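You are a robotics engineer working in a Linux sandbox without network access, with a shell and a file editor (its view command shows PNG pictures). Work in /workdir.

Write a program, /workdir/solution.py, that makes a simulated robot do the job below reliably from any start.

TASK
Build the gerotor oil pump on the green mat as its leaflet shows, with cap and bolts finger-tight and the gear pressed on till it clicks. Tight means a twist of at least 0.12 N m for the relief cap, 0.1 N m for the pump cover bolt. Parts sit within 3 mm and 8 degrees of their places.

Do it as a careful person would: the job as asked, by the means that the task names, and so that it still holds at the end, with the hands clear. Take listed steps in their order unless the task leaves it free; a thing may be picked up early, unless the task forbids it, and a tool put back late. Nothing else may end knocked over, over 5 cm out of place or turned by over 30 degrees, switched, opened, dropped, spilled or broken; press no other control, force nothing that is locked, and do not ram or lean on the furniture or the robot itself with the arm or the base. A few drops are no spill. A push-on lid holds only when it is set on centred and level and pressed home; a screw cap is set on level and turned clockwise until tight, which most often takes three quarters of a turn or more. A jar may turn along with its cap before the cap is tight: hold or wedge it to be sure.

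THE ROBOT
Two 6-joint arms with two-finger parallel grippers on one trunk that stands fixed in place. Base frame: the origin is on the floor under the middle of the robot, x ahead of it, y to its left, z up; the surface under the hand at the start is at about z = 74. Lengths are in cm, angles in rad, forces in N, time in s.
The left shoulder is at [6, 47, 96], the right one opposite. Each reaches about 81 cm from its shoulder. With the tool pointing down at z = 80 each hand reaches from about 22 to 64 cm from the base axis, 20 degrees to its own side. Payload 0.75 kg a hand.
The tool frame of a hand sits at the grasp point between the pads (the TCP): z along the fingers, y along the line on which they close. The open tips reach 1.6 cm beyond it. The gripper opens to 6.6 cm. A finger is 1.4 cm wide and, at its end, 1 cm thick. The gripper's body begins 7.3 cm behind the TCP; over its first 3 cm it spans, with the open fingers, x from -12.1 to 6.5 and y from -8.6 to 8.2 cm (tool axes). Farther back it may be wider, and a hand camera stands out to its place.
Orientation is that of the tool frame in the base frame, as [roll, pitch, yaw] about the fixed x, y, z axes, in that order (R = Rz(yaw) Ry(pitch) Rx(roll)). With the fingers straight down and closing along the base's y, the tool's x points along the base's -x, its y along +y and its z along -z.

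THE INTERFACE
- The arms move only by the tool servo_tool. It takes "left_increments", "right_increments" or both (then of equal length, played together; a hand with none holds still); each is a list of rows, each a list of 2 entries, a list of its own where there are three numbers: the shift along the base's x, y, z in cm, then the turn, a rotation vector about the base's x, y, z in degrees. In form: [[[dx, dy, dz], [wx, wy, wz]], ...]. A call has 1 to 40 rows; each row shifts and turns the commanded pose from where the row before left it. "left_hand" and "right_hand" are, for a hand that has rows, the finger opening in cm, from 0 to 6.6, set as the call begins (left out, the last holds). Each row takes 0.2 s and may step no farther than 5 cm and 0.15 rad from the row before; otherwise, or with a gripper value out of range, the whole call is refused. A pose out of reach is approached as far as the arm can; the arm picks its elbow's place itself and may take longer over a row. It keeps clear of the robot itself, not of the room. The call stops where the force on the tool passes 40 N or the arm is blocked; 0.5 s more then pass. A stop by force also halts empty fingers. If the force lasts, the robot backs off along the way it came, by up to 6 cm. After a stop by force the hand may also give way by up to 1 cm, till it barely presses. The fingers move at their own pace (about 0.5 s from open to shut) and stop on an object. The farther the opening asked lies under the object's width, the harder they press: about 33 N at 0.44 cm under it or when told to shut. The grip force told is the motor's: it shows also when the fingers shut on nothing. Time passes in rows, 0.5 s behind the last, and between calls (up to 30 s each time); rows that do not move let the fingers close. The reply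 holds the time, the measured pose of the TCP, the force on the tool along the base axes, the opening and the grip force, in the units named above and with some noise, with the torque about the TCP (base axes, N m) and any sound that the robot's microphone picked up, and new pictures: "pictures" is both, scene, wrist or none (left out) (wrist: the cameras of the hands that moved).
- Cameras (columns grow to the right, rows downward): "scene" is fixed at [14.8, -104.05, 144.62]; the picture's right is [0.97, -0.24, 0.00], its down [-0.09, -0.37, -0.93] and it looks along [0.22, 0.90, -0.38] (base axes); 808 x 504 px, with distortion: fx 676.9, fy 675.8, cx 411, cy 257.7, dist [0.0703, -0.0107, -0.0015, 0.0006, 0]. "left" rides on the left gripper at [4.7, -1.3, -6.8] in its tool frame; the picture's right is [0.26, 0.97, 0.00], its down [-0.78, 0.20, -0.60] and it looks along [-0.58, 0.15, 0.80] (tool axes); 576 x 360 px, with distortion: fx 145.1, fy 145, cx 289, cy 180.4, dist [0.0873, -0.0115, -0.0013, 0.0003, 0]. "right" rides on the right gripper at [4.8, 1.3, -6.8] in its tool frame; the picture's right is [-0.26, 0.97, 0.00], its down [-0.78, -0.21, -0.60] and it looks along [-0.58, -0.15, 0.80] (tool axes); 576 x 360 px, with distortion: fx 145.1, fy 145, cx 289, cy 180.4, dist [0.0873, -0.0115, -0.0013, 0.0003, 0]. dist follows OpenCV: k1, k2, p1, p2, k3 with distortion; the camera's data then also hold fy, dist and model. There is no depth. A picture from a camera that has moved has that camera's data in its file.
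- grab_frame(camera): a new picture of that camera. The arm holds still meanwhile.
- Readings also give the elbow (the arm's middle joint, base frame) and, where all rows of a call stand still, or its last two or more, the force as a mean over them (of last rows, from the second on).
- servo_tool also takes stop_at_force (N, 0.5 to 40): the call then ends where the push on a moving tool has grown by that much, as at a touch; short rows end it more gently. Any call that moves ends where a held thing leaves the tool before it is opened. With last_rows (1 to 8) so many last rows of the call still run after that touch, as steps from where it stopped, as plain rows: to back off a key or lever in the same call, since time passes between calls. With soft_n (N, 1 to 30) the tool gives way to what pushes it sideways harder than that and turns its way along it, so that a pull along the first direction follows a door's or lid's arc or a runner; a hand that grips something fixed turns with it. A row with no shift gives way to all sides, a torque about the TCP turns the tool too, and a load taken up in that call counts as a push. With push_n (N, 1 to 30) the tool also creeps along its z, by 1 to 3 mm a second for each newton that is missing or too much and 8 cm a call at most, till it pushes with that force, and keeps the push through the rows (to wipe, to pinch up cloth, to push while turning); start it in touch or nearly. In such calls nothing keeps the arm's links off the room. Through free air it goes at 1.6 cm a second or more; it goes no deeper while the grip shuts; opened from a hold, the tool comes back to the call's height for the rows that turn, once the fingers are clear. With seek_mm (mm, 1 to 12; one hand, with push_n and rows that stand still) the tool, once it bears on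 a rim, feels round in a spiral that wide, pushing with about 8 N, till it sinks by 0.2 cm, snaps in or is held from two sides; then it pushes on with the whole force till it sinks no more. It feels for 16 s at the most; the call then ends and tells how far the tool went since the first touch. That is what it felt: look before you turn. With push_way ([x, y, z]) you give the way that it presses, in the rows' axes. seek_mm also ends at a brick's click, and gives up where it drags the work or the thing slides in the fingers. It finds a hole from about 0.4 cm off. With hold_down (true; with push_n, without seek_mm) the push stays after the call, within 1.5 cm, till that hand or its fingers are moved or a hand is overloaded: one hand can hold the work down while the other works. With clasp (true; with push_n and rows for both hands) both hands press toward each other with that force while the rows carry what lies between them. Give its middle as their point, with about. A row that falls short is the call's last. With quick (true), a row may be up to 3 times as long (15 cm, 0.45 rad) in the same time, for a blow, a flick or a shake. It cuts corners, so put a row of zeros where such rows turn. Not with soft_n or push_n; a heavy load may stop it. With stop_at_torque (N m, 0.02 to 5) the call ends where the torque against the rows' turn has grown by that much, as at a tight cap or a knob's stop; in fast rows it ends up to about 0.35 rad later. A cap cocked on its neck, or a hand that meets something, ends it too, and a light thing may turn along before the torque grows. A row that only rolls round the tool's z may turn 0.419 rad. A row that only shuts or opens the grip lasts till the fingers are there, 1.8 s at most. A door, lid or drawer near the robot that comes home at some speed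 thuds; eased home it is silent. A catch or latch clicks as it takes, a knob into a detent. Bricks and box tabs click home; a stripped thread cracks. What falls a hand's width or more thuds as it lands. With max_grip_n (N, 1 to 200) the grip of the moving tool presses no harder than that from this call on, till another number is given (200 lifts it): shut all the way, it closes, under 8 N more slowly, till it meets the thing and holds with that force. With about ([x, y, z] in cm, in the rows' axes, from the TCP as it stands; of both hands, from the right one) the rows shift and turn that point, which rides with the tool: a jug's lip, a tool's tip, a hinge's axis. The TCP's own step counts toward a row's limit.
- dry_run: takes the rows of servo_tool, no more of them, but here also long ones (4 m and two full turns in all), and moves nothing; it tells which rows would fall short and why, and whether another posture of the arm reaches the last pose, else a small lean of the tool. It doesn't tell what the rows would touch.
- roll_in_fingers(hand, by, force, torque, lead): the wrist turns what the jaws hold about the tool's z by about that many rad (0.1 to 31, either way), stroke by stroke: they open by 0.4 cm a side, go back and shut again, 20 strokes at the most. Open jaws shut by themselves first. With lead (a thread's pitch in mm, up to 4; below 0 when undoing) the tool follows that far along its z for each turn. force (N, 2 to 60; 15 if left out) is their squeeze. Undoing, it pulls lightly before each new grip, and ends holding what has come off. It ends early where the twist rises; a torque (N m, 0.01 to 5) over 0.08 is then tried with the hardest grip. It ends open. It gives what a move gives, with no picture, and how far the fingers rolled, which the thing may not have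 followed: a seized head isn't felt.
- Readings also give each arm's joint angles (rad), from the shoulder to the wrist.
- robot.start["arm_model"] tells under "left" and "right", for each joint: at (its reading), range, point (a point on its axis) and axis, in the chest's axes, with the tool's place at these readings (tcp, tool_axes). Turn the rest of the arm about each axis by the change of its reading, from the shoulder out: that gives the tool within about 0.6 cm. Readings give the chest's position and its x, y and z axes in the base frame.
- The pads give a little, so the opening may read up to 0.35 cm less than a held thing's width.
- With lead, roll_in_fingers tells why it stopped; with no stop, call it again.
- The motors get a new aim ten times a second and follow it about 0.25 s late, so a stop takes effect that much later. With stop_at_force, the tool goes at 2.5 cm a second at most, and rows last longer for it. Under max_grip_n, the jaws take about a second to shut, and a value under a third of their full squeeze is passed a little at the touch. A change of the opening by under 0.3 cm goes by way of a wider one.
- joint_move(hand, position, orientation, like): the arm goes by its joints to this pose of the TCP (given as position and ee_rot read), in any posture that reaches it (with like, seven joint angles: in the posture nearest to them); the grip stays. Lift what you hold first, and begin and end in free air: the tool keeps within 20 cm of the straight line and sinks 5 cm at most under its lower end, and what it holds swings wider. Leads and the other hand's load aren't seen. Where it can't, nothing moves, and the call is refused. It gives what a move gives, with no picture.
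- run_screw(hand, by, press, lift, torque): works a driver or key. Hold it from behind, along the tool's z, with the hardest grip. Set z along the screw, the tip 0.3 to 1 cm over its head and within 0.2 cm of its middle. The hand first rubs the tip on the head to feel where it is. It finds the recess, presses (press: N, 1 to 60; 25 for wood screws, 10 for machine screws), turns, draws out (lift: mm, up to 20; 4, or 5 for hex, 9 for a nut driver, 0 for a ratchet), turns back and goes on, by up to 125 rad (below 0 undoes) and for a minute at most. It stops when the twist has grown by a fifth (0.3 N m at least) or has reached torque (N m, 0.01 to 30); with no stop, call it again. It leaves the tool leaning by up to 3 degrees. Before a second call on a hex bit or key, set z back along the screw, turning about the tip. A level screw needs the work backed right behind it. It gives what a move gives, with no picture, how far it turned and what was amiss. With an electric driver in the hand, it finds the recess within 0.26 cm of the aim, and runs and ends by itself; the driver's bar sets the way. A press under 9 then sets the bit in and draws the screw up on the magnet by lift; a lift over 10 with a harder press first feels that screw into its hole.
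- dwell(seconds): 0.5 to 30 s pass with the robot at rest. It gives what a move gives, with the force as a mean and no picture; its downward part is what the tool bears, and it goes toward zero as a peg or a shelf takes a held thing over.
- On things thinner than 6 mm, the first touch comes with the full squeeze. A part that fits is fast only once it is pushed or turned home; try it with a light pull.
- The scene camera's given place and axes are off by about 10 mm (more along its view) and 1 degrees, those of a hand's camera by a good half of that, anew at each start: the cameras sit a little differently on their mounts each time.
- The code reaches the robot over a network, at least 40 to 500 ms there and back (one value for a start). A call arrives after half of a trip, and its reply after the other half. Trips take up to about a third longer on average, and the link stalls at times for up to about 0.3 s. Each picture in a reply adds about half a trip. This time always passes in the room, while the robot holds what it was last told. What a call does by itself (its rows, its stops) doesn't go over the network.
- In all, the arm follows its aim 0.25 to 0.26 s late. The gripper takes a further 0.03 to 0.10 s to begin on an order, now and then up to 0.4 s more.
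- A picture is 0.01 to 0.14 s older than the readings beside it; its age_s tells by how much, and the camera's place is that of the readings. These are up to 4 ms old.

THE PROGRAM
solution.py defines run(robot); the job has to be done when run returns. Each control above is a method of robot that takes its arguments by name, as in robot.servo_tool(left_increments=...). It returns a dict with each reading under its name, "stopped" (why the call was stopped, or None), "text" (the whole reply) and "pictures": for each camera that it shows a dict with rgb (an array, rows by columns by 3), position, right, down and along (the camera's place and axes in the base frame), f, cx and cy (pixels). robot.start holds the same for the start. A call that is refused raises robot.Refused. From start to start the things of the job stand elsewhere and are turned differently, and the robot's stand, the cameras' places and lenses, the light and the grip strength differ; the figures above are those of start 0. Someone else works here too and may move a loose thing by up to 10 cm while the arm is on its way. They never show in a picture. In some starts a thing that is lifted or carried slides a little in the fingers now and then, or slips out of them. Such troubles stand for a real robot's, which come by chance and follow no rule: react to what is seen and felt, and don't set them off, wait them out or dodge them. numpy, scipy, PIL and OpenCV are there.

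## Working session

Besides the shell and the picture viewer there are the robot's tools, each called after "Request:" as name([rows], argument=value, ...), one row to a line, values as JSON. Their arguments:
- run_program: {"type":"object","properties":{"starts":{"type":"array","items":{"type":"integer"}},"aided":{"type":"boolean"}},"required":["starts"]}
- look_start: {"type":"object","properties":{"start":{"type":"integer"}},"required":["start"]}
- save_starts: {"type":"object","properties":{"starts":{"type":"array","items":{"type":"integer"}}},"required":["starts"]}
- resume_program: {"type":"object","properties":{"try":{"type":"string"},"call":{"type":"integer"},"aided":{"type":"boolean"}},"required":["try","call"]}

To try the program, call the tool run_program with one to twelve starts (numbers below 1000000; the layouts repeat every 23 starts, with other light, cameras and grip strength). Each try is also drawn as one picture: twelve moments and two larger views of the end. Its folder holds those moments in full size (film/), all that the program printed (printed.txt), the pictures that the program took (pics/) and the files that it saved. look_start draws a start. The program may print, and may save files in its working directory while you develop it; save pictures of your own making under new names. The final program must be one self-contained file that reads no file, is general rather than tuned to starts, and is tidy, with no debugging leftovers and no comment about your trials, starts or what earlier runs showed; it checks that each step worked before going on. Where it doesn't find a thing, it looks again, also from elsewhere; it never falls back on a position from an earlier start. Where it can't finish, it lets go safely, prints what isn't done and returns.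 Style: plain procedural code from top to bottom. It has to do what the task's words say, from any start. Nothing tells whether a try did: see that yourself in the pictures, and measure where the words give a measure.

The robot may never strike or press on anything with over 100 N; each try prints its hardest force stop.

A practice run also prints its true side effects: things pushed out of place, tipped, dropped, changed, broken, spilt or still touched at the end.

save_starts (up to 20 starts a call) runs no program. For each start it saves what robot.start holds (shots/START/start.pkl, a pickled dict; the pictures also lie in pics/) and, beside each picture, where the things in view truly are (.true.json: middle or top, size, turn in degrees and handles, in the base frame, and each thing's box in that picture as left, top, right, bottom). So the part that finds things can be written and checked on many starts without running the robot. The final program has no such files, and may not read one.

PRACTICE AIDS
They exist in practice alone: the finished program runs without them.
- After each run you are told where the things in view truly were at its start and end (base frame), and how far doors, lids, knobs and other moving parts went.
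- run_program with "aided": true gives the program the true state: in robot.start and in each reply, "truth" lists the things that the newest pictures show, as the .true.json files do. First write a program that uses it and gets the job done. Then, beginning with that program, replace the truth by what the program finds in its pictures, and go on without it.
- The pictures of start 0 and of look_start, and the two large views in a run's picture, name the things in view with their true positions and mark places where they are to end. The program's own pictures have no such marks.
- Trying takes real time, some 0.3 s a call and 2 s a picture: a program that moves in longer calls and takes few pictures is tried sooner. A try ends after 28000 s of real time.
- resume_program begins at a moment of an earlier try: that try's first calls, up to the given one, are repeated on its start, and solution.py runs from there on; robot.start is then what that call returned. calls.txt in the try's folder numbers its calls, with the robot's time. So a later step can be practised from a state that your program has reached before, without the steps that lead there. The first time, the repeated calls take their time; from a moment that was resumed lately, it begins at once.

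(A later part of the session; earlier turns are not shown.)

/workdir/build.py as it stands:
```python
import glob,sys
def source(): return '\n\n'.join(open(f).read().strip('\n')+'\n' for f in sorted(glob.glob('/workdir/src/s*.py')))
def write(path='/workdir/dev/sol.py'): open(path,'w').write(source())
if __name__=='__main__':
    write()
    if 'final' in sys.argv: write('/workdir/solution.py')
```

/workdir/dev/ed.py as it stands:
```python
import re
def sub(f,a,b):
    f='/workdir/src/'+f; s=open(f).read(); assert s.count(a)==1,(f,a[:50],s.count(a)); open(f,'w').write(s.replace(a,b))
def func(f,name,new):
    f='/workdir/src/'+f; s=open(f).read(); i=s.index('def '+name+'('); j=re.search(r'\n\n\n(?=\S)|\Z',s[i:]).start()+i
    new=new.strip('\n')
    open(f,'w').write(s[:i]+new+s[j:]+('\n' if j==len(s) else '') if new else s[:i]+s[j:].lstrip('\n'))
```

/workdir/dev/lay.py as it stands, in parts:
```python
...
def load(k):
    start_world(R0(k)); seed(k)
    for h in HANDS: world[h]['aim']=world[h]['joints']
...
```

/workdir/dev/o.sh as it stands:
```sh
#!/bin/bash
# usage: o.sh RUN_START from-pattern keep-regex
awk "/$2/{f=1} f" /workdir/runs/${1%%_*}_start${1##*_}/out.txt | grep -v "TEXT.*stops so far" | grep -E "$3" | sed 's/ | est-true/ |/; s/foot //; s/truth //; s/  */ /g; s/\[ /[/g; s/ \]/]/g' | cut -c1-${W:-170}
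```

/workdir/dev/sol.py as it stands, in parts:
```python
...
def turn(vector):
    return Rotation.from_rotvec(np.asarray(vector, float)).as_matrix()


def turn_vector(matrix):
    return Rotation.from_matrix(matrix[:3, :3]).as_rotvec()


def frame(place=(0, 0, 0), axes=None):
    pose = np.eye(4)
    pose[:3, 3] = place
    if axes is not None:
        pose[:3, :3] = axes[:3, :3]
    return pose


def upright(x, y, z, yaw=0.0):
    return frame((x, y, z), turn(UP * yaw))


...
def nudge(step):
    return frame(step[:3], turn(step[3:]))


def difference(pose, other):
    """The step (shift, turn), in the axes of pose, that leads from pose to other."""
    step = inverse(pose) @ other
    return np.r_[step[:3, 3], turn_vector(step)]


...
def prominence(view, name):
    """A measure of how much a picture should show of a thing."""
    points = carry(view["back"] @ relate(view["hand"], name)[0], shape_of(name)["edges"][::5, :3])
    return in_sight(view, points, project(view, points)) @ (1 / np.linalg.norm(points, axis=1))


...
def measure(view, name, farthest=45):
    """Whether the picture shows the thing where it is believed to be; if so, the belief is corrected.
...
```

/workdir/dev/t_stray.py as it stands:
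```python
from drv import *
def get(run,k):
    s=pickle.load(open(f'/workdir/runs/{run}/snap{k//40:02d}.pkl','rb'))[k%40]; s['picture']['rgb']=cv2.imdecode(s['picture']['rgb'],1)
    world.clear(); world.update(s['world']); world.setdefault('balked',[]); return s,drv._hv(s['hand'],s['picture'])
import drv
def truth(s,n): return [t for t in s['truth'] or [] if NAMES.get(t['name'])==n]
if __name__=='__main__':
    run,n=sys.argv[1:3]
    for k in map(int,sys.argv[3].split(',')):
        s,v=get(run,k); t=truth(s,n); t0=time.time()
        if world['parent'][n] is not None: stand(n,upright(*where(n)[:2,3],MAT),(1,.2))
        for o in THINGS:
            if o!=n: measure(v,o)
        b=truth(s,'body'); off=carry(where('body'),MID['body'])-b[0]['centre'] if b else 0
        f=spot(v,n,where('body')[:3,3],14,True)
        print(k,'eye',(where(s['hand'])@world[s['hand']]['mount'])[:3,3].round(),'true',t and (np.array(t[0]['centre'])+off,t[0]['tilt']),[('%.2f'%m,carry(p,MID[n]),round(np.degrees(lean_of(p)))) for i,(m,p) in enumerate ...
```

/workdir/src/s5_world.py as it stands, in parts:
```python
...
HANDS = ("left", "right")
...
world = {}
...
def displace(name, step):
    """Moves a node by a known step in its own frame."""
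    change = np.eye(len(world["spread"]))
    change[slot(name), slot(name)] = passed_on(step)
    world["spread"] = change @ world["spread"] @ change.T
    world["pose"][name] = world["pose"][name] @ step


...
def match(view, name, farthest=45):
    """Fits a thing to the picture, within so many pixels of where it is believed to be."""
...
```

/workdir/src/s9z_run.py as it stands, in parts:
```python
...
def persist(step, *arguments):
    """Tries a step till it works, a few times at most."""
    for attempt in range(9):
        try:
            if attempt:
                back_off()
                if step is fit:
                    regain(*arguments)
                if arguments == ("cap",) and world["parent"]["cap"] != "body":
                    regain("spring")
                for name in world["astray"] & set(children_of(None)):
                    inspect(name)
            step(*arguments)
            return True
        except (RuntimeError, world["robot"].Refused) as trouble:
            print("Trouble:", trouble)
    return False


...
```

View /workdir/v/a.png

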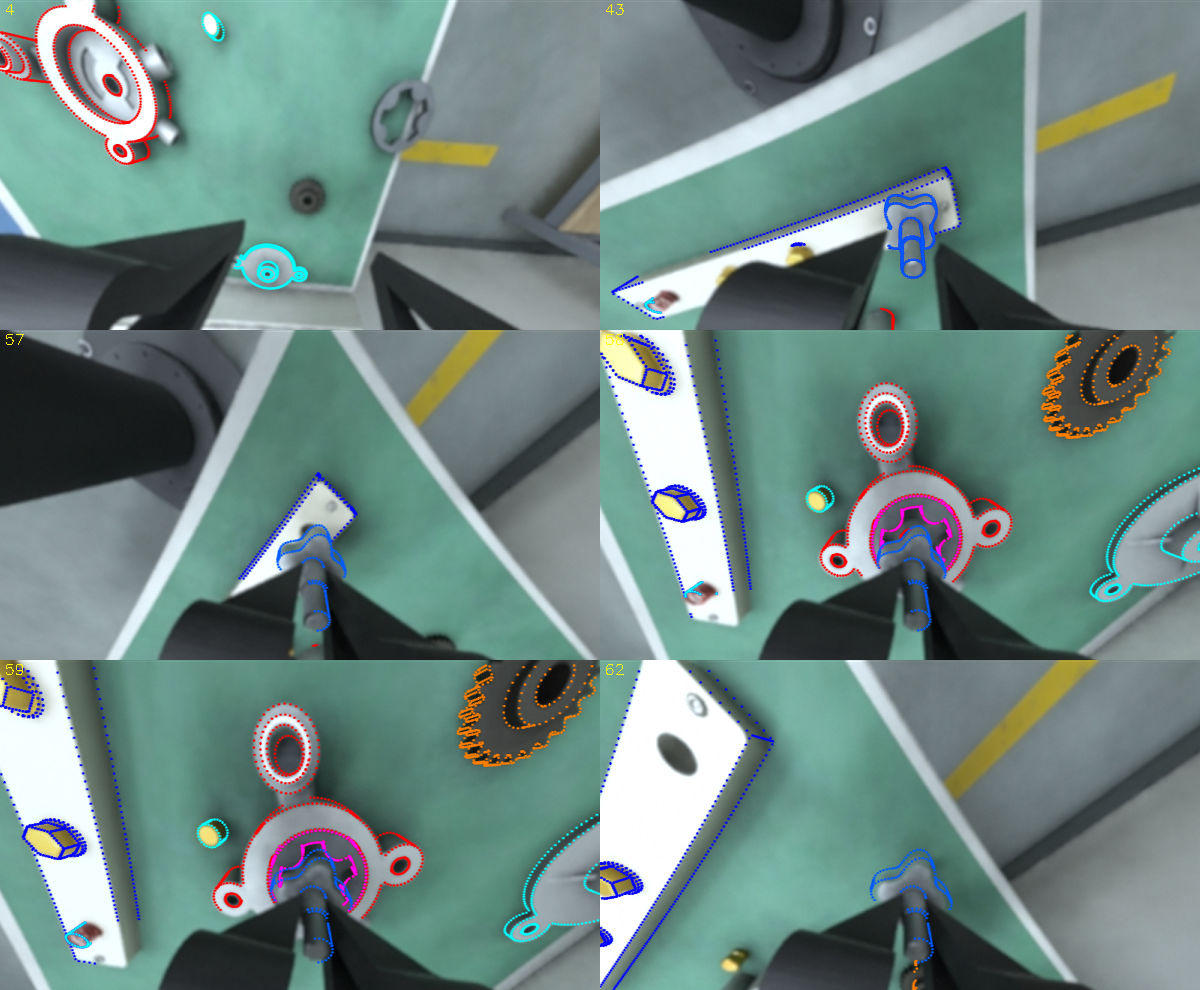

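```bash
cd /workdir/dev; grep -A60 Traceback ../runs/026_start800/out.txt | grep -v "^ *[~^]*$" | tail -12; sed -n 1,75p ../src/s4_fit.py; sed -n '/^def edge_map/,/^def best_shifts/p' ../src/s4_fit.py; cat ../src/s1_geom.py | sed -n 1,81p | grep -v '^$' | head -70
```

```text
    f=_match(view,name,farthest); view.setdefault('log',[]).append(f"{name}:{f['score']:.2f}/{f['count']:.0f}/{f.get('strain',0):.0f}"); return f
  File "/workdir/dev/sol.py", line 680, in match
    return dict(fit, rates=rates, step=difference(pose, fit["pose"]))
  File "/workdir/dev/sol.py", line 49, in difference
    return np.r_[step[:3, 3], turn_vector(step)]
  File "/workdir/dev/sol.py", line 19, in turn_vector
    return Rotation.from_matrix(matrix[:3, :3]).as_rotvec()
  File "scipy/spatial/transform/_rotation.pyx", line 1143, in scipy.spatial.transform._rotation.Rotation.from_matrix
ValueError: Non-positive determinant (left-handed or null coordinate frame) in rotation matrix 0: [[ 2.02e+18 -1.13e+18 -3.96e+17]
 [-1.13e+18  1.11e+19  1.72e+17]
 [-3.96e+17  1.72e+17  7.81e+16]].
calls 255 pics 63 real 532 cpu 59 sim 465.8
# ---------------------------------------------------------------- pictures and edge fitting


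def make_view(picture):
    axes = np.array([picture["right"], picture["down"], picture["along"]], float).T
    return {"tone": cv2.GaussianBlur(np.asarray(picture["rgb"], np.float32), (0, 0), 0.5),
            "told": frame(picture["position"], turn(turn_vector(axes))),
            "focus": np.array([picture["f"], picture.get("fy", picture["f"])]),
            "centre": np.array([picture["cx"], picture["cy"]]),
            "lens": np.asarray(picture.get("dist", np.zeros(5)), float), "fingers": []}


def project(view, points):
    """Pixels of points that are given in the camera's frame; far outside for what the lens can't see."""
    depth = np.maximum(points[..., 2], 1e-3)
    x, y = points[..., 0] / depth, points[..., 1] / depth
    k1, k2, p1, p2, k3 = view["lens"]
    square = np.minimum(x * x + y * y, 5.0)
    gain = 1 + square * (k1 + square * (k2 + square * k3))
    bent = np.stack([x * gain + 2 * p1 * x * y + p2 * (square + 2 * np.minimum(x * x, 5)),
                     y * gain + 2 * p2 * x * y + p1 * (square + 2 * np.minimum(y * y, 5))], -1)
    return np.clip(bent * view["focus"] + view["centre"], -5000, 5000)


def sample(image, pixels, mode=cv2.INTER_CUBIC):
    flat = pixels.reshape(-1, 2).astype(np.float32)
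    count = len(flat)
    flat = np.vstack([flat, np.zeros((256 - count % 256, 2), np.float32)]).reshape(-1, 256, 2)
    values = cv2.remap(image, flat, None, mode, borderMode=cv2.BORDER_REPLICATE)
    return values.reshape(-1, *image.shape[2:])[:count].reshape(*pixels.shape[:-1], *image.shape[2:])


def in_sight(view, points, pixels):
    """Which points of the camera's frame lie within the picture and not behind a finger."""
    rows, columns = view["tone"].shape[:2]
    seen = (pixels > 3).all(-1) & (pixels[..., 0] < columns - 4) & (pixels[..., 1] < rows - 4)
    for planes in view["fingers"]:
        slope = points @ planes[:, :3].T + 1e-9
        cut = (0.1 - planes[:, 3]) / slope
        seen &= np.where(slope < 0, cut, 0).max(-1) > np.minimum(np.where(slope > 0, cut, 1).min(-1), 1)
    return seen


def outline_in(view, pose, edges):
    """Where the picture shows a thing's edges, for a pose of it in the camera's frame."""
    points = carry(pose, edges[:, :3])
    pixels = project(view, points)
    along = project(view, carry(pose, edges[:, :3] + 0.02 * edges[:, 3:6])) - pixels
    stretch = np.linalg.norm(along, axis=1)
    keep = in_sight(view, points, pixels) & (stretch > 0.2 * np.median(np.r_[stretch, 1e-3]))
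    edges, pixels, along = edges[keep], pixels[keep], along[keep] / stretch[keep, None]
    normal = np.c_[along[:, 1], -along[:, 0]]
    weight = edges[:, 7].copy()
    if len(edges) > 1:
        a, b = cKDTree(pixels).query_pairs(2.6, output_type="ndarray").T
        same = edges[a, 6] == edges[b, 6]
        weight /= np.maximum(1, (1 + np.bincount(np.r_[a[same], b[same]], minlength=len(edges))) / 3.5)
        apart = np.abs(((pixels[a] - pixels[b]) * normal[a]).sum(1))
        crowded = ~same & (np.abs((normal[a] * normal[b]).sum(1)) > 0.8) & (apart > 0.35)
        weight[np.unique(np.r_[a[crowded], b[crowded]])] *= 0.2
    return {"points": edges[:, :3], "pixels": pixels, "normal": normal, "weight": weight}


def edge_offsets(view, pixels, normal, reach):
    """How far along each normal the most likely edge lies, and how clear it is (0 to 1)."""
    offsets = np.arange(-reach - 1, reach + 1.01, 0.5)
    colour = sample(view["tone"], pixels[:, None] + normal[:, None] * offsets[None, :, None])
    slope = np.linalg.norm(colour[:, 2:] - colour[:, :-2], axis=2)
    offsets = offsets[2:-2]
    left, middle, right = slope[:, :-2], slope[:, 1:-1], slope[:, 2:]
    floor = 6 + 0.05 * colour.mean((1, 2))[:, None]
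    clear = middle ** 2 / (middle ** 2 + floor ** 2) * (middle >= left) * (middle > right)
    best = (clear * middle ** 0.4 * np.exp(-0.7 * (offsets / reach) ** 2)).argmax(1)
    pick = np.arange(len(pixels)), best
    bend = np.minimum(left[pick] - 2 * middle[pick] + right[pick], -1e-6)
def edge_map(image, blur):
    """For each pixel, the two parts of its edge direction doubled, each scaled by how clear the edge is."""
    across, down = (cv2.Sobel(image, cv2.CV_32F, a, 1 - a, ksize=3, scale=0.125) for a in (1, 0))
    xx, yy, xy = (across * across).sum(2), (down * down).sum(2), (across * down).sum(2)
    size = xx + yy + (5 + 0.04 * image.mean(2)) ** 2
    return cv2.GaussianBlur(np.dstack([(xx - yy) / size, 2 * xy / size]), (0, 0), blur)


def doubled(normal):
    return np.c_[normal[:, 0] ** 2 - normal[:, 1] ** 2, 2 * normal[:, 0] * normal[:, 1]]


def best_shifts(view, seen, reach, count):
from contextlib import suppress
import cv2
import numpy as np
from scipy.spatial import ConvexHull, cKDTree
from scipy.spatial.transform import Rotation
# ---------------------------------------------------------------- rigid motions (cm, rad)
UP = np.array([0.0, 0.0, 1.0])
LEVEL = np.eye(4)
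def turn(vector):
    return Rotation.from_rotvec(np.asarray(vector, float)).as_matrix()
def turn_vector(matrix):
    return Rotation.from_matrix(matrix[:3, :3]).as_rotvec()
def frame(place=(0, 0, 0), axes=None):
    pose = np.eye(4)
    pose[:3, 3] = place
    if axes is not None:
        pose[:3, :3] = axes[:3, :3]
    return pose
def upright(x, y, z, yaw=0.0):
    return frame((x, y, z), turn(UP * yaw))
def inverse(pose):
    return frame(-pose[:3, :3].T @ pose[:3, 3], pose[:3, :3].T)
def carry(pose, points):
    return np.asarray(points, float) @ pose[:3, :3].T + pose[:3, 3]
def nudge(step):
    return frame(step[:3], turn(step[3:]))
def difference(pose, other):
    """The step (shift, turn), in the axes of pose, that leads from pose to other."""
    step = inverse(pose) @ other
    return np.r_[step[:3, 3], turn_vector(step)]
def gap(pose, goal):
    """The shift and turn, in base axes, from a pose to a goal."""
    return np.r_[goal[:3, 3] - pose[:3, 3], turn_vector(goal[:3, :3] @ pose[:3, :3].T)]
def passed_on(pose):
    """The step of a pose, in its own axes, for each step of the frame that it is given in."""
    back = pose[:3, :3].T
    return np.block([[back, back @ np.cross(np.eye(3), pose[:3, 3]).T], [np.zeros((3, 3)), back]])
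def yaw_of(pose):
    return np.arctan2(pose[1, 0] - pose[0, 1], pose[0, 0] + pose[1, 1])
def lean_of(pose):
    return np.arccos(np.clip(pose[2, 2], -1, 1))
def wrap(angle, period=2 * np.pi):
    return (angle + period / 2) % period - period / 2
def heading(angle):
    return np.array([np.cos(angle), np.sin(angle), 0.0])
def length(vector):
    return float(np.linalg.norm(vector))
```

```bash
cd /workdir/dev; export OMP_NUM_THREADS=1 OPENBLAS_NUM_THREADS=1; python3 - <<'EOF'
from ed import *
sub('s5_world.py','''    world["pose"][name] = world["pose"][name] @ step
''','''    world["pose"][name] = nudge(difference(np.eye(4), world["pose"][name] @ step))
''')
EOF
python3 ../build.py; cat > t_blur.py <<'EOF'
from t_stray import *
import glob,re,os
def stats(rgb):
    g=np.float32(rgb).mean(2)
    n=np.median(np.abs(cv2.Laplacian(g,cv2.CV_32F,ksize=1)))/.6745/np.sqrt(20)
    def grad(s):
        b=cv2.GaussianBlur(g,(0,0),s); return np.hypot(cv2.Sobel(b,cv2.CV_32F,1,0),cv2.Sobel(b,cv2.CV_32F,0,1))/8
    a,b=grad(.5),grad(2.)
    m=(b>8)&(a>=cv2.dilate(a,np.ones((3,3)))*.95)
    return n,np.median(a[m]/b[m]),np.median(g)
for run in sorted(glob.glob('/workdir/runs/02[456]*')):
    run=os.path.basename(run); S=pickle.load(open(f'/workdir/runs/{run}/snap00.pkl','rb')); T=open(f'/workdir/runs/{run}/out.txt').read()
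    for h in HANDS:
        L=[l for l in T.split('\n') if re.match(r' *pic \d+ call \d+ '+h,l)]
        if len(L)<40: continue
        st=np.median([stats(cv2.imdecode(s['picture']['rgb'],1)) for s in S if s['hand']==h][:8],axis=0)
        def med(n,lo):
            v=[float(a) for l in L for a,c in re.findall(n+r':([\d.]+)/(\d+)',l)[:1] if int(c)>lo]; return np.median(v) if v else 0
        print(run[2:],h[0],'noise %.1f sharp %.2f bright %.0f'%tuple(st),'body %.2f inner %.2f outer %.2f cover %.2f'%(med('body',300),med('inner rotor',60),med('outer rotor',100),med('cover',150)))
EOF
python3 t_blur.py | sort -k6 -n
```

```text
6_start800 l noise 0.8 sharp 1.81 bright 123 body 0.69 inner 0.43 outer 0.51 cover 0.66
6_start652 r noise 0.9 sharp 1.84 bright 97 body 0.27 inner 0.52 outer 0.54 cover 0.35
4_start376 l noise 0.8 sharp 1.98 bright 103 body 0.59 inner 0.55 outer 0.64 cover 0.73
4_start526 l noise 0.8 sharp 1.98 bright 100 body 0.60 inner 0.64 outer 0.62 cover 0.68
6_start676 r noise 0.9 sharp 1.98 bright 108 body 0.56 inner 0.58 outer 0.54 cover 0.67
5_start625 r noise 0.8 sharp 2.06 bright 94 body 0.64 inner 0.65 outer 0.66 cover 0.69
6_start727 l noise 0.9 sharp 2.07 bright 107 body 0.70 inner 0.66 outer 0.64 cover 0.68
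4_start477 r noise 0.9 sharp 2.11 bright 100 body 0.64 inner 0.65 outer 0.46 cover 0.72
6_start884 r noise 0.8 sharp 2.14 bright 92 body 0.73 inner 0.12 outer 0.57 cover 0.43
4_start212 l noise 0.8 sharp 2.15 bright 87 body 0.74 inner 0.63 outer 0.65 cover 0.78
4_start349 r noise 0.8 sharp 2.17 bright 118 body 0.64 inner 0.66 outer 0.69 cover 0.71
4_start324 l noise 0.9 sharp 2.18 bright 119 body 0.66 inner 0.61 outer 0.68 cover 0.78
4_start288 r noise 0.8 sharp 2.22 bright 87 body 0.64 inner 0.59 outer 0.66 cover 0.68
5_start600 l noise 0.9 sharp 2.22 bright 132 body 0.64 inner 0.63 outer 0.68 cover 0.67
6_start701 r noise 0.9 sharp 2.22 bright 120 body 0.62 inner 0.66 outer 0.72 cover 0.69
6_start552 l noise 0.8 sharp 2.23 bright 98 body 0.63 inner 0.71 outer 0.67 cover 0.67
4_start501 l noise 0.8 sharp 2.24 bright 91 body 0.65 inner 0.54 outer 0.68 cover 0.71
6_start873 r noise 0.8 sharp 2.24 bright 88 body 0.61 inner 0.66 outer 0.71 cover 0.69
5_start557 r noise 0.8 sharp 2.34 bright 82 body 0.62 inner 0.65 outer 0.67 cover 0.64
5_start576 r noise 0.8 sharp 2.40 bright 96 body 0.68 inner 0.67 outer 0.73 cover 0.70
4_start300 r noise 0.9 sharp 2.44 bright 99 body 0.65 inner 0.64 outer 0.75 cover 0.76
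4_start425 r noise 1.0 sharp 2.45 bright 90 body 0.65 inner 0.66 outer 0.73 cover 0.70
6_start552 r noise 0.9 sharp 2.49 bright 66 body 0.73 inner 0.65 outer 0.58 cover 0.76
6_start652 l noise 0.9 sharp 2.53 bright 108 body 0.41 inner 0.69 outer 0.74 cover 0.52
6_start751 l noise 0.9 sharp 2.53 bright 92 body 0.70 inner 0.70 outer 0.70 cover 0.74
6_start776 r noise 0.9 sharp 2.55 bright 88 body 0.66 inner 0.68 outer 0.71 cover 0.67
4_start451 l noise 0.9 sharp 2.57 bright 92 body 0.66 inner 0.64 outer 0.63 cover 0.69
4_start400 r noise 0.9 sharp 2.62 bright 95 body 0.68 inner 0.68 outer 0.75 cover 0.75
6_start825 l noise 0.8 sharp 2.63 bright 102 body 0.73 inner 0.81 outer 0.49 cover 0.87
6_start849 l noise 0.9 sharp 2.65 bright 91 body 0.66 inner 0.73 outer 0.72 cover 0.72
```

```bash
cd /workdir/dev; export OMP_NUM_THREADS=1 OPENBLAS_NUM_THREADS=1; ls ../runs/026_start800/pics | head -8; ls ../runs/026_start800/pics | wc -l; grep -n "imencode" *.py; sed -n 1,12p ../runs/026_start800/calls.txt | cut -c1-150; cat > t_noise.py <<'EOF'
import cv2,numpy as np,glob
from t_blur import stats
EOF
python3 - <<'EOF'
import cv2,numpy as np,glob
def stats(rgb):
    g=np.float32(rgb).mean(2)
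    n=np.median(np.abs(cv2.Laplacian(np.float32(rgb),cv2.CV_32F,ksize=1)))/.6745/np.sqrt(20)
    def grad(s):
        b=cv2.GaussianBlur(g,(0,0),s); return np.hypot(cv2.Sobel(b,cv2.CV_32F,1,0),cv2.Sobel(b,cv2.CV_32F,0,1))/8
    a,b=grad(.5),grad(2.)
    m=(b>8)&(a>=cv2.dilate(a,np.ones((3,3)))*.95)
    return n,np.median(a[m]/b[m]),np.median(g)
R=[]
for f in sorted(glob.glob('/workdir/shots/*/pics/*_left.png')+glob.glob('/workdir/shots/*/pics/*_right.png'))[:120]:
    R.append(stats(cv2.imread(f)))
R=np.array(R); print(len(R),np.percentile(R,[0,5,25,50,75,95,100],axis=0).round(2))
for f in sorted(glob.glob('/workdir/runs/026_start800/pics/*left.png'))[::8]: print(f[-20:],np.round(stats(cv2.imread(f)),2))
EOF
```

```text
000_left.json
000_left.png
000_right.json
000_right.png
000_scene.json
000_scene.png
008_right.json
008_right.png
156
drv.py:60:        p=dict(s['picture']); p['rgb']=cv2.imencode('.png',np.asarray(p['rgb']))[1]; s['picture']=p
1 0.9 s joint_move
2 2.0 s joint_move
3 3.0 s joint_move
4 4.2 s servo_tool
5 7.0 s servo_tool
6 10.3 s servo_tool
7 11.3 s servo_tool
8 13.3 s servo_tool
9 14.3 s servo_tool
10 16.9 s servo_tool
11 17.9 s servo_tool
12 19.3 s servo_tool
46 [[  0.99   1.89  71.67]
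 [  0.99   1.96  76.58]
 [  0.99   2.29  91.42]
 [  0.99   2.43  99.83]
 [  0.99   2.57 113.5 ]
 [  1.33   2.77 135.83]
 [  1.33   2.81 145.67]]
00/pics/000_left.png [  0.99   1.82 112.  ]
00/pics/046_left.png [  0.99   1.83 134.  ]
00/pics/099_left.png [  0.99   1.84 132.33]
00/pics/157_left.png [  0.99   1.77 107.33]
00/pics/197_left.png [  0.66   1.77 113.33]
00/pics/231_left.png [  0.99   1.78 137.67]
00/pics/260_left.png [  0.99   1.76 121.67]
00/pics/296_left.png [  0.99   1.81 134.67]
```

```bash
cd /workdir/dev; export OMP_NUM_THREADS=1 OPENBLAS_NUM_THREADS=1; cat > t_sharp.py <<'EOF'
from t_stray import *
import glob,collections
def excess(rgb):
    g=np.float32(rgb).mean(2)
    a,b=(np.hypot(*np.gradient(cv2.GaussianBlur(g,(0,0),s))) for s in (.5,2))
    r=np.median((a/b)[(b>8)&(a>=.95*cv2.dilate(a,np.ones((3,3))))])**2
    return (4-.25*r)/(r-1)
def tone(rgb,k):
    I=np.float32(rgb); a=cv2.GaussianBlur(I,(0,0),.5); return a+k*(a-cv2.GaussianBlur(I,(0,0),1.2))
for run,h,ks in (('026_start800','left',range(20,62,2)),('024_start376','left',range(20,100,4)),('026_start676','right',range(20,100,4)),('026_start849','left',range(20,100,4))):
    R=collections.defaultdict(list); X=[]
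    for k in ks:
        s,v=get(run,k)
        if s['hand']!=h: continue
        X.append(excess(s['picture']['rgb']))
        for n in sorted(filter(known, THINGS), key=lambda name: -prominence(v, name)):
            if n not in ('body','inner rotor','outer rotor','plunger','spring','cap') : measure(v,n); continue
            if match(v,n)['count']<15: continue
            row=[]
            for kk in (0,.5,1,1.6):
                w=dict(v,tone=tone(s['picture']['rgb'],kk)); w.pop('edges',None); row.append(match(w,n)['score'])
            P=world['pose'][n]; world['pose'][n]=P@upright(.6,.4,0,.6)
            for kk in (0,1):
                w=dict(v,tone=tone(s['picture']['rgb'],kk)); w.pop('edges',None); row.append(match(w,n,3)['score'])
            world['pose'][n]=P
            R[n].append(row); measure(v,n)
    print(run,'x',np.percentile(X,[0,50,100]).round(2))
    for n,r in R.items(): print('  ',n,len(r),np.median(r,axis=0).round(2),'low',np.percentile(r,15,axis=0)[:4].round(2))
EOF
python3 t_sharp.py
```

```text
026_start800 x [1.22 1.35 1.45]
   body 17 [0.65 0.68 0.7  0.71 0.09 0.13] low [0.59 0.61 0.63 0.65]
   spring 7 [0.65 0.67 0.67 0.68 0.17 0.2 ] low [0.62 0.64 0.64 0.66]
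   inner rotor 10 [0.44 0.49 0.53 0.56 0.18 0.22] low [0.33 0.36 0.37 0.39]
   outer rotor 14 [0.51 0.55 0.58 0.62 0.23 0.26] low [0.39 0.43 0.45 0.49]
   plunger 13 [0.54 0.55 0.57 0.56 0.2  0.26] low [0.37 0.38 0.39 0.41]
   cap 8 [0.65 0.67 0.68 0.69 0.23 0.28] low [0.03 0.05 0.08 0.11]
024_start376 x [0.88 0.95 1.07]
   body 14 [0.6  0.63 0.66 0.68 0.13 0.17] low [0.55 0.58 0.6  0.61]
   cap 12 [0.66 0.73 0.76 0.79 0.16 0.22] low [0.61 0.64 0.66 0.68]
   outer rotor 12 [0.63 0.69 0.73 0.75 0.19 0.24] low [0.53 0.56 0.64 0.66]
   inner rotor 11 [0.51 0.54 0.57 0.59 0.12 0.17] low [0.43 0.46 0.49 0.51]
   plunger 9 [0.55 0.58 0.61 0.63 0.11 0.16] low [0.38 0.42 0.45 0.45]
   spring 3 [0.68 0.71 0.72 0.74 0.15 0.26] low [0.63 0.65 0.69 0.7 ]
026_start676 x [0.82 0.88 0.97]
   cap 13 [0.71 0.73 0.75 0.76 0.15 0.2 ] low [0.61 0.63 0.65 0.66]
   outer rotor 15 [0.54 0.58 0.61 0.63 0.18 0.24] low [0.5  0.53 0.56 0.59]
   inner rotor 11 [0.57 0.59 0.61 0.64 0.16 0.19] low [0.49 0.53 0.56 0.58]
   plunger 5 [0.62 0.64 0.65 0.66 0.16 0.18] low [0.5  0.5  0.5  0.52]
   body 13 [0.65 0.67 0.69 0.7  0.15 0.19] low [0.63 0.66 0.67 0.68]
   spring 4 [0.38 0.41 0.47 0.5  0.18 0.24] low [0.29 0.33 0.37 0.43]
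026_start849 x [0.23 0.27 0.34]
   body 14 [0.72 0.74 0.76 0.77 0.19 0.25] low [0.49 0.52 0.55 0.58]
   plunger 6 [0.68 0.72 0.74 0.76 0.19 0.27] low [0.65 0.67 0.72 0.73]
   outer rotor 11 [0.69 0.72 0.74 0.75 0.24 0.32] low [0.66 0.68 0.69 0.71]
   inner rotor 9 [0.76 0.77 0.79 0.79 0.25 0.33] low [0.63 0.66 0.67 0.7 ]
   cap 8 [0.63 0.66 0.69 0.7  0.17 0.24] low [0.03 0.04 0.07 0.09]
   spring 4 [0.54 0.58 0.59 0.63 0.35 0.41] low [0.29 0.3  0.33 0.34]
```

```bash
cd /workdir/dev; export OMP_NUM_THREADS=1 OPENBLAS_NUM_THREADS=1; python3 - <<'EOF'
from ed import *
sub('s4_fit.py','''def make_view(picture):
    axes = np.array([picture["right"], picture["down"], picture["along"]], float).T
    return {"tone": cv2.GaussianBlur(np.asarray(picture["rgb"], np.float32), (0, 0), 0.5),
            "told": frame(picture["position"], turn(turn_vector(axes))),
''','''def sharpened(image):
    """A picture with less grain and, whatever the camera, edges of about the same sharpness."""
    fine, wider, coarse = (cv2.GaussianBlur(np.asarray(image, np.float32), (0, 0), size) for size in (0.5, 1.2, 2))
    steep, gentle = (np.hypot(*np.gradient(blurred.mean(2))) for blurred in (fine, coarse))
    crests = (gentle > 8) & (steep >= 0.95 * cv2.dilate(steep, np.ones((3, 3))))
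    sharpness = np.median(np.r_[steep[crests] / gentle[crests], 2.6])
    return fine + np.interp(sharpness, (1.7, 2.0, 2.3, 2.7), (1.9, 1.0, 0.45, 0)) * (fine - wider)


def make_view(picture):
    axes = np.array([picture["right"], picture["down"], picture["along"]], float).T
    return {"tone": sharpened(picture["rgb"]), "told": frame(picture["position"], turn(turn_vector(axes))),
''')
sub('s9z_run.py','''        except (RuntimeError, world["robot"].Refused) as trouble:''','''        except Exception as trouble:''')
EOF
python3 ../build.py; W=190 ./o.sh 026_652 "fit bolt 1" "." | sed -E 's/ (gear|cap|plunger|spring|inner rotor|outer rotor):[0-9./]+//g' | head -75
```

```text
# fit bolt 1 @707
# pick left bolt 1 [0.2 0. 2.3]t0 @707
 pic 141 call 712 left body:0.70/343/4 bolt 1:0.73/41/0 rack:0.85/182/1 cover:0.78/137/0
 pic 142 call 714 left body:0.65/389/1 bolt 1:0.68/52/0 rack:0.85/179/1 cover:0.75/150/0
 lowered -0.08 miss [0.03 -0.01] p -0.0
 pic 143 call 721 left body:0.60/387/2 bolt 1:0.59/57/0 rack:0.80/170/1 cover:0.77/121/0
 pic 144 call 723 left body:0.61/426/0 cover:0.69/149/0 bolt 1:0.59/30/0 rack:0.90/107/1
 pic 145 call 727 left 
 in hand bolt 1 [0.19 0.01 2.23] axis [0.01 0.01 -1.] w 1.19
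 bolt 1 [32.5, 12.1, 79.1] yaw -90.0 tilt 0 [77.8, 80.4] | [0.3 0.47 0.03] yaw 0.4 lean 0.1 
 in hand bolt 1 [0.19 0.01 2.23] axis [0.01 0.01 -1.] w 1.19
 bolt 1 [32.5, 12.1, 79.1] yaw -90.0 tilt 0 [77.8, 80.4] | [0.3 0.47 0.03] yaw 0.4 lean 0.1 
# insert bolt 1 @727
 pic 146 call 731 left 
 in hand bolt 1 [0.19 0.01 2.24] axis [0.01 0.01 -1.] w 1.19
 bolt 1 [42.4, 12.0, 80.7] yaw -114.0 tilt 1 [79.4, 82.0] | [0.31 0.56 -0.05] yaw -0.2 lean 0.4 
 pic 147 call 735 left body:0.63/428/0 cover:0.69/293/0 bolt 1:0.67/32/0 bolt 2:0.78/37/0 rack:0.80/139/0
 lowered 0.03 miss [-0.01 0.] p 0.0
 bolt 1 [42.6, 12.0, 78.0] yaw -113.0 tilt 0 [76.7, 79.3] | [0.24 0.57 -0.06] yaw -0.7 lean 0.2 
 body [44.5, 16.7, 76.0] yaw 56.0 tilt 0 [74.0, 78.1] | [0.24 0.49 0.07] yaw 0.4 lean 0.1 
# check_home bolt 1 @741
 pic 148 call 742 left body:0.66/405/1 bolt 1:0.48/31/1 bolt 1:0.45/31/1 bolt 1:0.44/32/0 bolt 1:0.48/31/1
 seated True [-4.9 0. 4.07] lean 0 yaw -141
 bolt 1 [42.6, 12.0, 78.0] yaw -113.0 tilt 0 [76.7, 79.3] | [0.22 0.61 -0.1] yaw -1.5 lean 0.1 
 body [44.5, 16.7, 76.0] yaw 56.0 tilt 0 [74.0, 78.1] | [0.24 0.52 0.07] yaw 0.1 lean 0.1 
# screw_in bolt 1 @742
 pic 149 call 746 left body:0.69/328/1 cover:0.80/166/0 bolt 1:0.48/36/0 rack:0.76/208/1 bolt 2:0.84/19/0
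 pic 150 call 748 left body:0.66/349/1 cover:0.78/161/0 bolt 1:0.49/45/1 rack:0.74/201/1 bolt 2:0.82/28/0
 lowered 0.08 miss [-0.11 0.] p 0.8
 hold True z 4.00 tip [42.93 12.23 78.75] Fz 0.2 p 0.0 tw 0.062 lag 5 w 1.19
 bolt 1 [42.6, 12.0, 78.1] yaw -114.0 tilt 0 [76.8, 79.4] | [0.18 0.57 -0.27] yaw -0.6 lean 0.1 
 body [44.5, 16.7, 76.0] yaw 56.0 tilt 0 [74.0, 78.1] | [0.2 0.47 0.07] yaw 0.0 lean 0.1 
 stroke tip [43.16 12.83 78.48] Fz 13.3 p 9.6 tw -0.118 lag 3 w 1.18
 pic 151 call 765 left body:0.61/372/1 body:0.61/369/4 body:0.61/372/1 body:0.61/371/0 cover:0.75/155/0 bolt 1:0.55/58/2 bolt 2:0.77/31/0 
 hold True z 3.95 tip [42.67 12.35 78.64] Fz -0.6 p -0.0 tw 0.028 lag 7 w 1.18
 bolt 1 [42.4, 12.0, 78.0] yaw 8.0 tilt 0 [76.7, 79.3] | [0.41 0.54 -0.22] yaw -178.2 lean 0.1 
 body [44.4, 16.6, 76.1] yaw 54.0 tilt 0 [74.0, 78.1] | [0.28 0.59 -0.03] yaw 2.5 lean 0.1 
 stroke tip [42.75 12.82 78.44] Fz 15.1 p 10.1 tw -0.137 lag 9 w 1.17
 pic 152 call 776 left body:0.60/362/5 body:0.60/371/4 body:0.60/362/5 body:0.60/364/0 cover:0.73/150/0 bolt 1:0.59/58/1 rack:0.73/206/0 b
 hold True z 3.86 tip [42.74 11.98 78.6] Fz -0.1 p 0.0 tw 0.026 lag 9 w 1.17
 bolt 1 [42.3, 12.0, 77.9] yaw 130.0 tilt 0 [76.6, 79.2] | [0.25 0.56 -0.21] yaw 60.4 lean 0.1 
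 body [44.4, 16.6, 76.0] yaw 54.0 tilt 0 [74.0, 78.1] | [0.21 0.53 0.07] yaw 0.3 lean 0.1 
 stroke tip [43.04 13.03 78.24] Fz 12.5 p 9.1 tw -0.076 lag 16 w 1.17
 pic 153 call 787 left body:0.61/366/1 body:0.60/366/4 body:0.61/366/1 body:0.62/364/0 cover:0.80/154/0 bolt 1:0.59/59/2 rack:0.71/199/1 b
 hold True z 3.80 tip [42.72 12.08 78.76] Fz 0.5 p 0.0 tw 0.022 lag 7 w 1.19
 bolt 1 [42.3, 12.0, 77.8] yaw -107.0 tilt 0 [76.5, 79.1] | [0.29 0.51 -0.17] yaw -57.8 lean 0.1 
 body [44.4, 16.6, 76.1] yaw 54.0 tilt 0 [74.0, 78.1] | [0.22 0.49 -0.03] yaw 0.6 lean 0.1 
 stroke tip [42.87 13.02 78.34] Fz 12.4 p 8.6 tw -0.084 lag 16 w 1.18
 pic 154 call 796 left body:0.63/369/1 body:0.63/371/3 body:0.63/369/1 body:0.64/373/0 cover:0.77/156/0 bolt 1:0.62/58/1 rack:0.70/193/1
 hold True z 3.72 tip [42.41 12.24 78.65] Fz 0.5 p 0.0 tw 0.059 lag 5 w 1.18
 bolt 1 [42.0, 12.1, 77.7] yaw 17.0 tilt 0 [76.4, 79.0] | [0.46 0.5 -0.15] yaw -178.8 lean 0.1 
 body [44.2, 16.6, 76.1] yaw 52.0 tilt 0 [74.0, 78.1] | [0.35 0.55 -0.03] yaw 1.8 lean 0.1 
 stroke tip [42.56 13.09 78.37] Fz 15.7 p 9.5 tw -0.016 lag 10 w 1.18
 pic 155 call 805 left body:0.62/377/4 body:0.62/384/4 body:0.62/377/4 body:0.62/371/0 cover:0.73/154/0 bolt 1:0.58/56/1 rack:0.69/196/0
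 hold False z 3.63 tip [42.12 12.7 77.97] Fz -0.3 p -0.0 tw 0.114 lag 8 w 1.54
 bolt 1 [41.8, 12.2, 77.6] yaw 137.0 tilt 0 [76.3, 79.0] | [0.43 0.48 -0.14] yaw 62.5 lean 0.1 
 body [44.2, 16.6, 76.1] yaw 51.0 tilt 0 [74.0, 78.1] | [0.27 0.55 -0.03] yaw 0.9 lean 0.1 
# note_miss left bolt 1 @810
 pic 156 call 817 left body:0.66/312/2 cover:0.78/169/0 bolt 1:0.43/35/1 rack:0.76/118/0
 pic 157 call 819 left body:0.61/330/0 cover:0.72/168/0 bolt 1:0.41/48/0 rack:0.78/131/0
 lowered 0.04 miss [0.04 0.03] p 0.0
 hold True z 3.73 tip [41.94 12.24 78.67] Fz -0.4 p 0.0 tw 0.119 lag 2 w 1.31
 bolt 1 [41.9, 12.1, 77.7] yaw 138.0 tilt 0 [76.4, 79.0] | [0.21 0.59 -0.14] yaw 78.1 lean 0.1 
 body [44.2, 16.6, 76.1] yaw 51.0 tilt 0 [74.0, 78.1] | [0.25 0.49 -0.02] yaw -0.2 lean 0.1 
 stroke tip [42.53 12.82 78.26] Fz 12.1 p 8.6 tw -0.125 lag 4 w 1.19
 pic 158 call 834 left body:0.57/319/2 body:0.54/308/5 body:0.57/319/2 body:0.57/316/0 cover:0.67/153/1 bolt 1:0.51/49/1 rack:0.80/118/0
 hold True z 3.57 tip [41.84 12.35 78.35] Fz -0.3 p 0.0 tw 0.044 lag 7 w 1.17
 bolt 1 [41.8, 12.2, 77.6] yaw -84.0 tilt 0 [76.3, 78.9] | [0.2 0.61 -0.19] yaw -119.7 lean 0.1 
 body [44.1, 16.6, 76.0] yaw 50.0 tilt 0 [74.0, 78.1] | [0.29 0.58 0.08] yaw 0.1 lean 0.1 
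 stroke tip [42.45 12.85 78.09] Fz 13.1 p 9.6 tw -0.035 lag 10 w 1.17
 pic 159 call 846 left body:0.56/329/2 body:0.54/329/4 body:0.56/329/2 body:0.57/331/0 cover:0.66/160/0 bolt 1:0.54/59/1 rack:0.75/109/0
 hold True z 3.49 tip [41.75 12.43 78.23] Fz 0.0 p -0.0 tw 0.020 lag 5 w 1.18
 bolt 1 [41.6, 12.3, 77.5] yaw 38.0 tilt 0 [76.2, 78.8] | [0.41 0.42 -0.18] yaw 121.8 lean 0.1 
 body [44.0, 16.6, 76.1] yaw 49.0 tilt 0 [74.0, 78.1] | [0.38 0.52 -0.02] yaw 1.4 lean 0.1 
 stroke tip [42.25 12.94 78.05] Fz 12.5 p 10.2 tw -0.127 lag 12 w 1.17
```

```bash
cd /workdir/dev; export OMP_NUM_THREADS=1 OPENBLAS_NUM_THREADS=1; W=170 ./o.sh 026_652 "pic 159" "." | sed -E 's/ (gear|cap|plunger|spring|inner rotor|outer rotor|rack|bolt 2):[0-9./]+//g' | sed -n 5,62p | cut -c1-150
```

```text
 stroke tip [42.25 12.94 78.05] Fz 12.5 p 10.2 tw -0.127 lag 12 w 1.17
 pic 160 call 855 left body:0.54/343/3 body:0.53/335/4 body:0.54/343/3 body:0.55/339/0 cover:0.65/169/0 bolt 1:0.49/58/1
 hold True z 3.42 tip [41.65 12.46 78.23] Fz -0.2 p -0.0 tw 0.071 lag 6 w 1.18
 bolt 1 [41.5, 12.3, 77.4] yaw 161.0 tilt 0 [76.1, 78.7] | [0.38 0.51 -0.15] yaw 1.2 lean 0.1 
 body [44.0, 16.6, 76.1] yaw 49.0 tilt 0 [74.0, 78.1] | [0.31 0.55 -0.02] yaw 0.4 lean 0.1 
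 stroke tip [42.08 13.02 77.93] Fz 15.2 p 9.3 tw -0.061 lag 3 w 1.18
 pic 161 call 864 left body:0.56/351/3 body:0.56/346/3 body:0.56/351/3 body:0.57/348/0 cover:0.67/175/0 bolt 1:0.44/59/1
 hold True z 3.40 tip [41.39 12.71 78.] Fz -0.8 p 0.0 tw 0.089 lag 7 w 1.17
 bolt 1 [41.2, 12.5, 77.3] yaw -78.0 tilt 0 [76.0, 78.7] | [0.48 0.38 -0.07] yaw -119.0 lean 0.1 
 body [43.9, 16.7, 76.1] yaw 46.0 tilt 0 [74.0, 78.1] | [0.33 0.46 -0.02] yaw 2.0 lean 0.1 
 STOP 871 stopped in row 15 (left hand): the torque grew by the amount asked; the commanded pose is now the measured one
 stroke tip [41.1 13.08 77.81] Fz 7.1 p 0.3 tw -0.059 lag 7 w 1.18
# tighten left @872
 creep 539 tip [41.13 13.07 77.72] Fz 23.1 p 13.3 tw 0.103 lag 24 w 1.18
 creep 513 tip [41.13 13.08 77.72] Fz 20.7 p 13.3 tw 0.147 lag 28 w 1.18
 creep 490 tip [41.13 13.09 77.72] Fz 23.2 p 13.3 tw 0.125 lag 35 w 1.18
 creep 458 tip [41.13 13.09 77.71] Fz 20.1 p 13.2 tw 0.220 lag 33 w 1.18
 creep 428 tip [41.14 13.1 77.71] Fz 21.7 p 13.2 tw 0.203 lag 33 w 1.18
 creep 398 tip [41.14 13.11 77.71] Fz 22.6 p 13.2 tw 0.244 lag 32 w 1.19
 creep 369 tip [41.15 13.12 77.7] Fz 20.5 p 13.1 tw 0.221 lag 33 w 1.19
 creep 338 tip [41.17 13.13 77.71] Fz 19.8 p 13.2 tw 0.232 lag 33 w 1.22
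 creep 308 tip [41.17 13.14 77.7] Fz 20.0 p 13.1 tw 0.202 lag 33 w 1.23
 creep 284 tip [41.2 13.11 77.73] Fz 19.9 p 13.3 tw 0.241 lag 39 w 1.26
 creep 249 tip [41.21 13.13 77.72] Fz 21.1 p 13.3 tw 0.191 lag 34 w 1.27
 creep 219 tip [41.23 13.12 77.72] Fz 21.3 p 13.3 tw 0.183 lag 34 w 1.28
 creep 188 tip [41.24 13.13 77.73] Fz 21.0 p 13.3 tw 0.170 lag 32 w 1.29
 creep 155 tip [41.26 13.13 77.72] Fz 21.4 p 13.3 tw 0.159 lag 30 w 1.3
 creep 126 tip [41.27 13.12 77.73] Fz 21.1 p 13.3 tw 0.143 lag 31 w 1.31
 creep 91 tip [41.32 13.11 77.73] Fz 21.8 p 13.3 tw 0.134 lag 26 w 1.35
 tight False
 pic 162 call 893 left body:0.57/401/4 body:0.57/390/4 body:0.57/401/4 body:0.57/389/0 cover:0.75/141/0 bolt 1:0.42/59/1
 hold True z 3.46 tip [41.28 12.95 77.93] Fz -0.7 p -0.0 tw 0.094 lag 12 w 1.29
 bolt 1 [41.0, 12.5, 77.3] yaw -169.0 tilt 0 [76.0, 78.6] | [0.46 0.54 -0.01] yaw 105.5 lean 0.1 
 body [43.8, 16.7, 76.1] yaw 45.0 tilt 0 [74.0, 78.1] | [0.34 0.57 -0.02] yaw 1.1 lean 0.1 
 STOP 900 stopped in row 15 (left hand): the held thing left the tool; the commanded pose is now the measured one
 stroke tip [41.77 13.66 77.74] Fz 5.9 p -0.0 tw -0.035 lag 7 w 0.0
# tighten left @901
 creep 876 tip [41.78 13.69 77.7] Fz 18.7 p 13.7 tw -0.031 lag 15 w 0.0
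 creep 846 tip [41.79 13.69 77.7] Fz 20.8 p 13.7 tw -0.036 lag 15 w 0.0
 creep 818 tip [41.78 13.68 77.7] Fz 20.1 p 13.7 tw 0.006 lag 17 w 0.0
 creep 786 tip [41.79 13.67 77.7] Fz 19.1 p 13.7 tw 0.011 lag 15 w 0.0
 creep 756 tip [41.79 13.68 77.7] Fz 19.1 p 13.7 tw 0.006 lag 15 w 0.0
 creep 718 tip [41.79 13.64 77.71] Fz 22.8 p 13.7 tw -0.075 lag 7 w 0.0
 creep 696 tip [41.8 13.65 77.71] Fz 21.4 p 13.7 tw -0.069 lag 15 w 0.0
 creep 665 tip [41.8 13.64 77.7] Fz 22.0 p 13.6 tw -0.066 lag 14 w 0.0
 tight False
 pic 163 call 914 left body:0.09/326/2 body:0.09/338/4 body:0.09/326/2
 pic 164 call 915 left body:0.18/283/19 body:0.13/280/11 body:0.12/335/8 body:0.11/332/1 body:0.09/350/1 body:0.09/440/11 body:0.08/335/4 body:0.08/32
 pic 165 call 919 left body:0.10/339/6 cover:0.18/146/12 bolt 1:0.08/36/9
Trouble: the body is not where it was @919
 at expect < reach_down < screw_in < fit
# back_off @919
# regain bolt 1 @923
 pic 166 call 927 left body:0.44/316/13 cover:0.58/217/15 bolt 1:0.13/24/0 body:0.45/
# check_home bolt 1 0.20 @927
 pic 167 call 928 left body:0.44/339/1 bolt 1:0.20/23/1 bolt 1:0.19/29/1 bolt 1:0.18/27/1 bolt 1:0.20/23/1
 pic 168 call 932 left body:0.44/428/1
 pic 169 call 937 left body:0.36/451/1
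```

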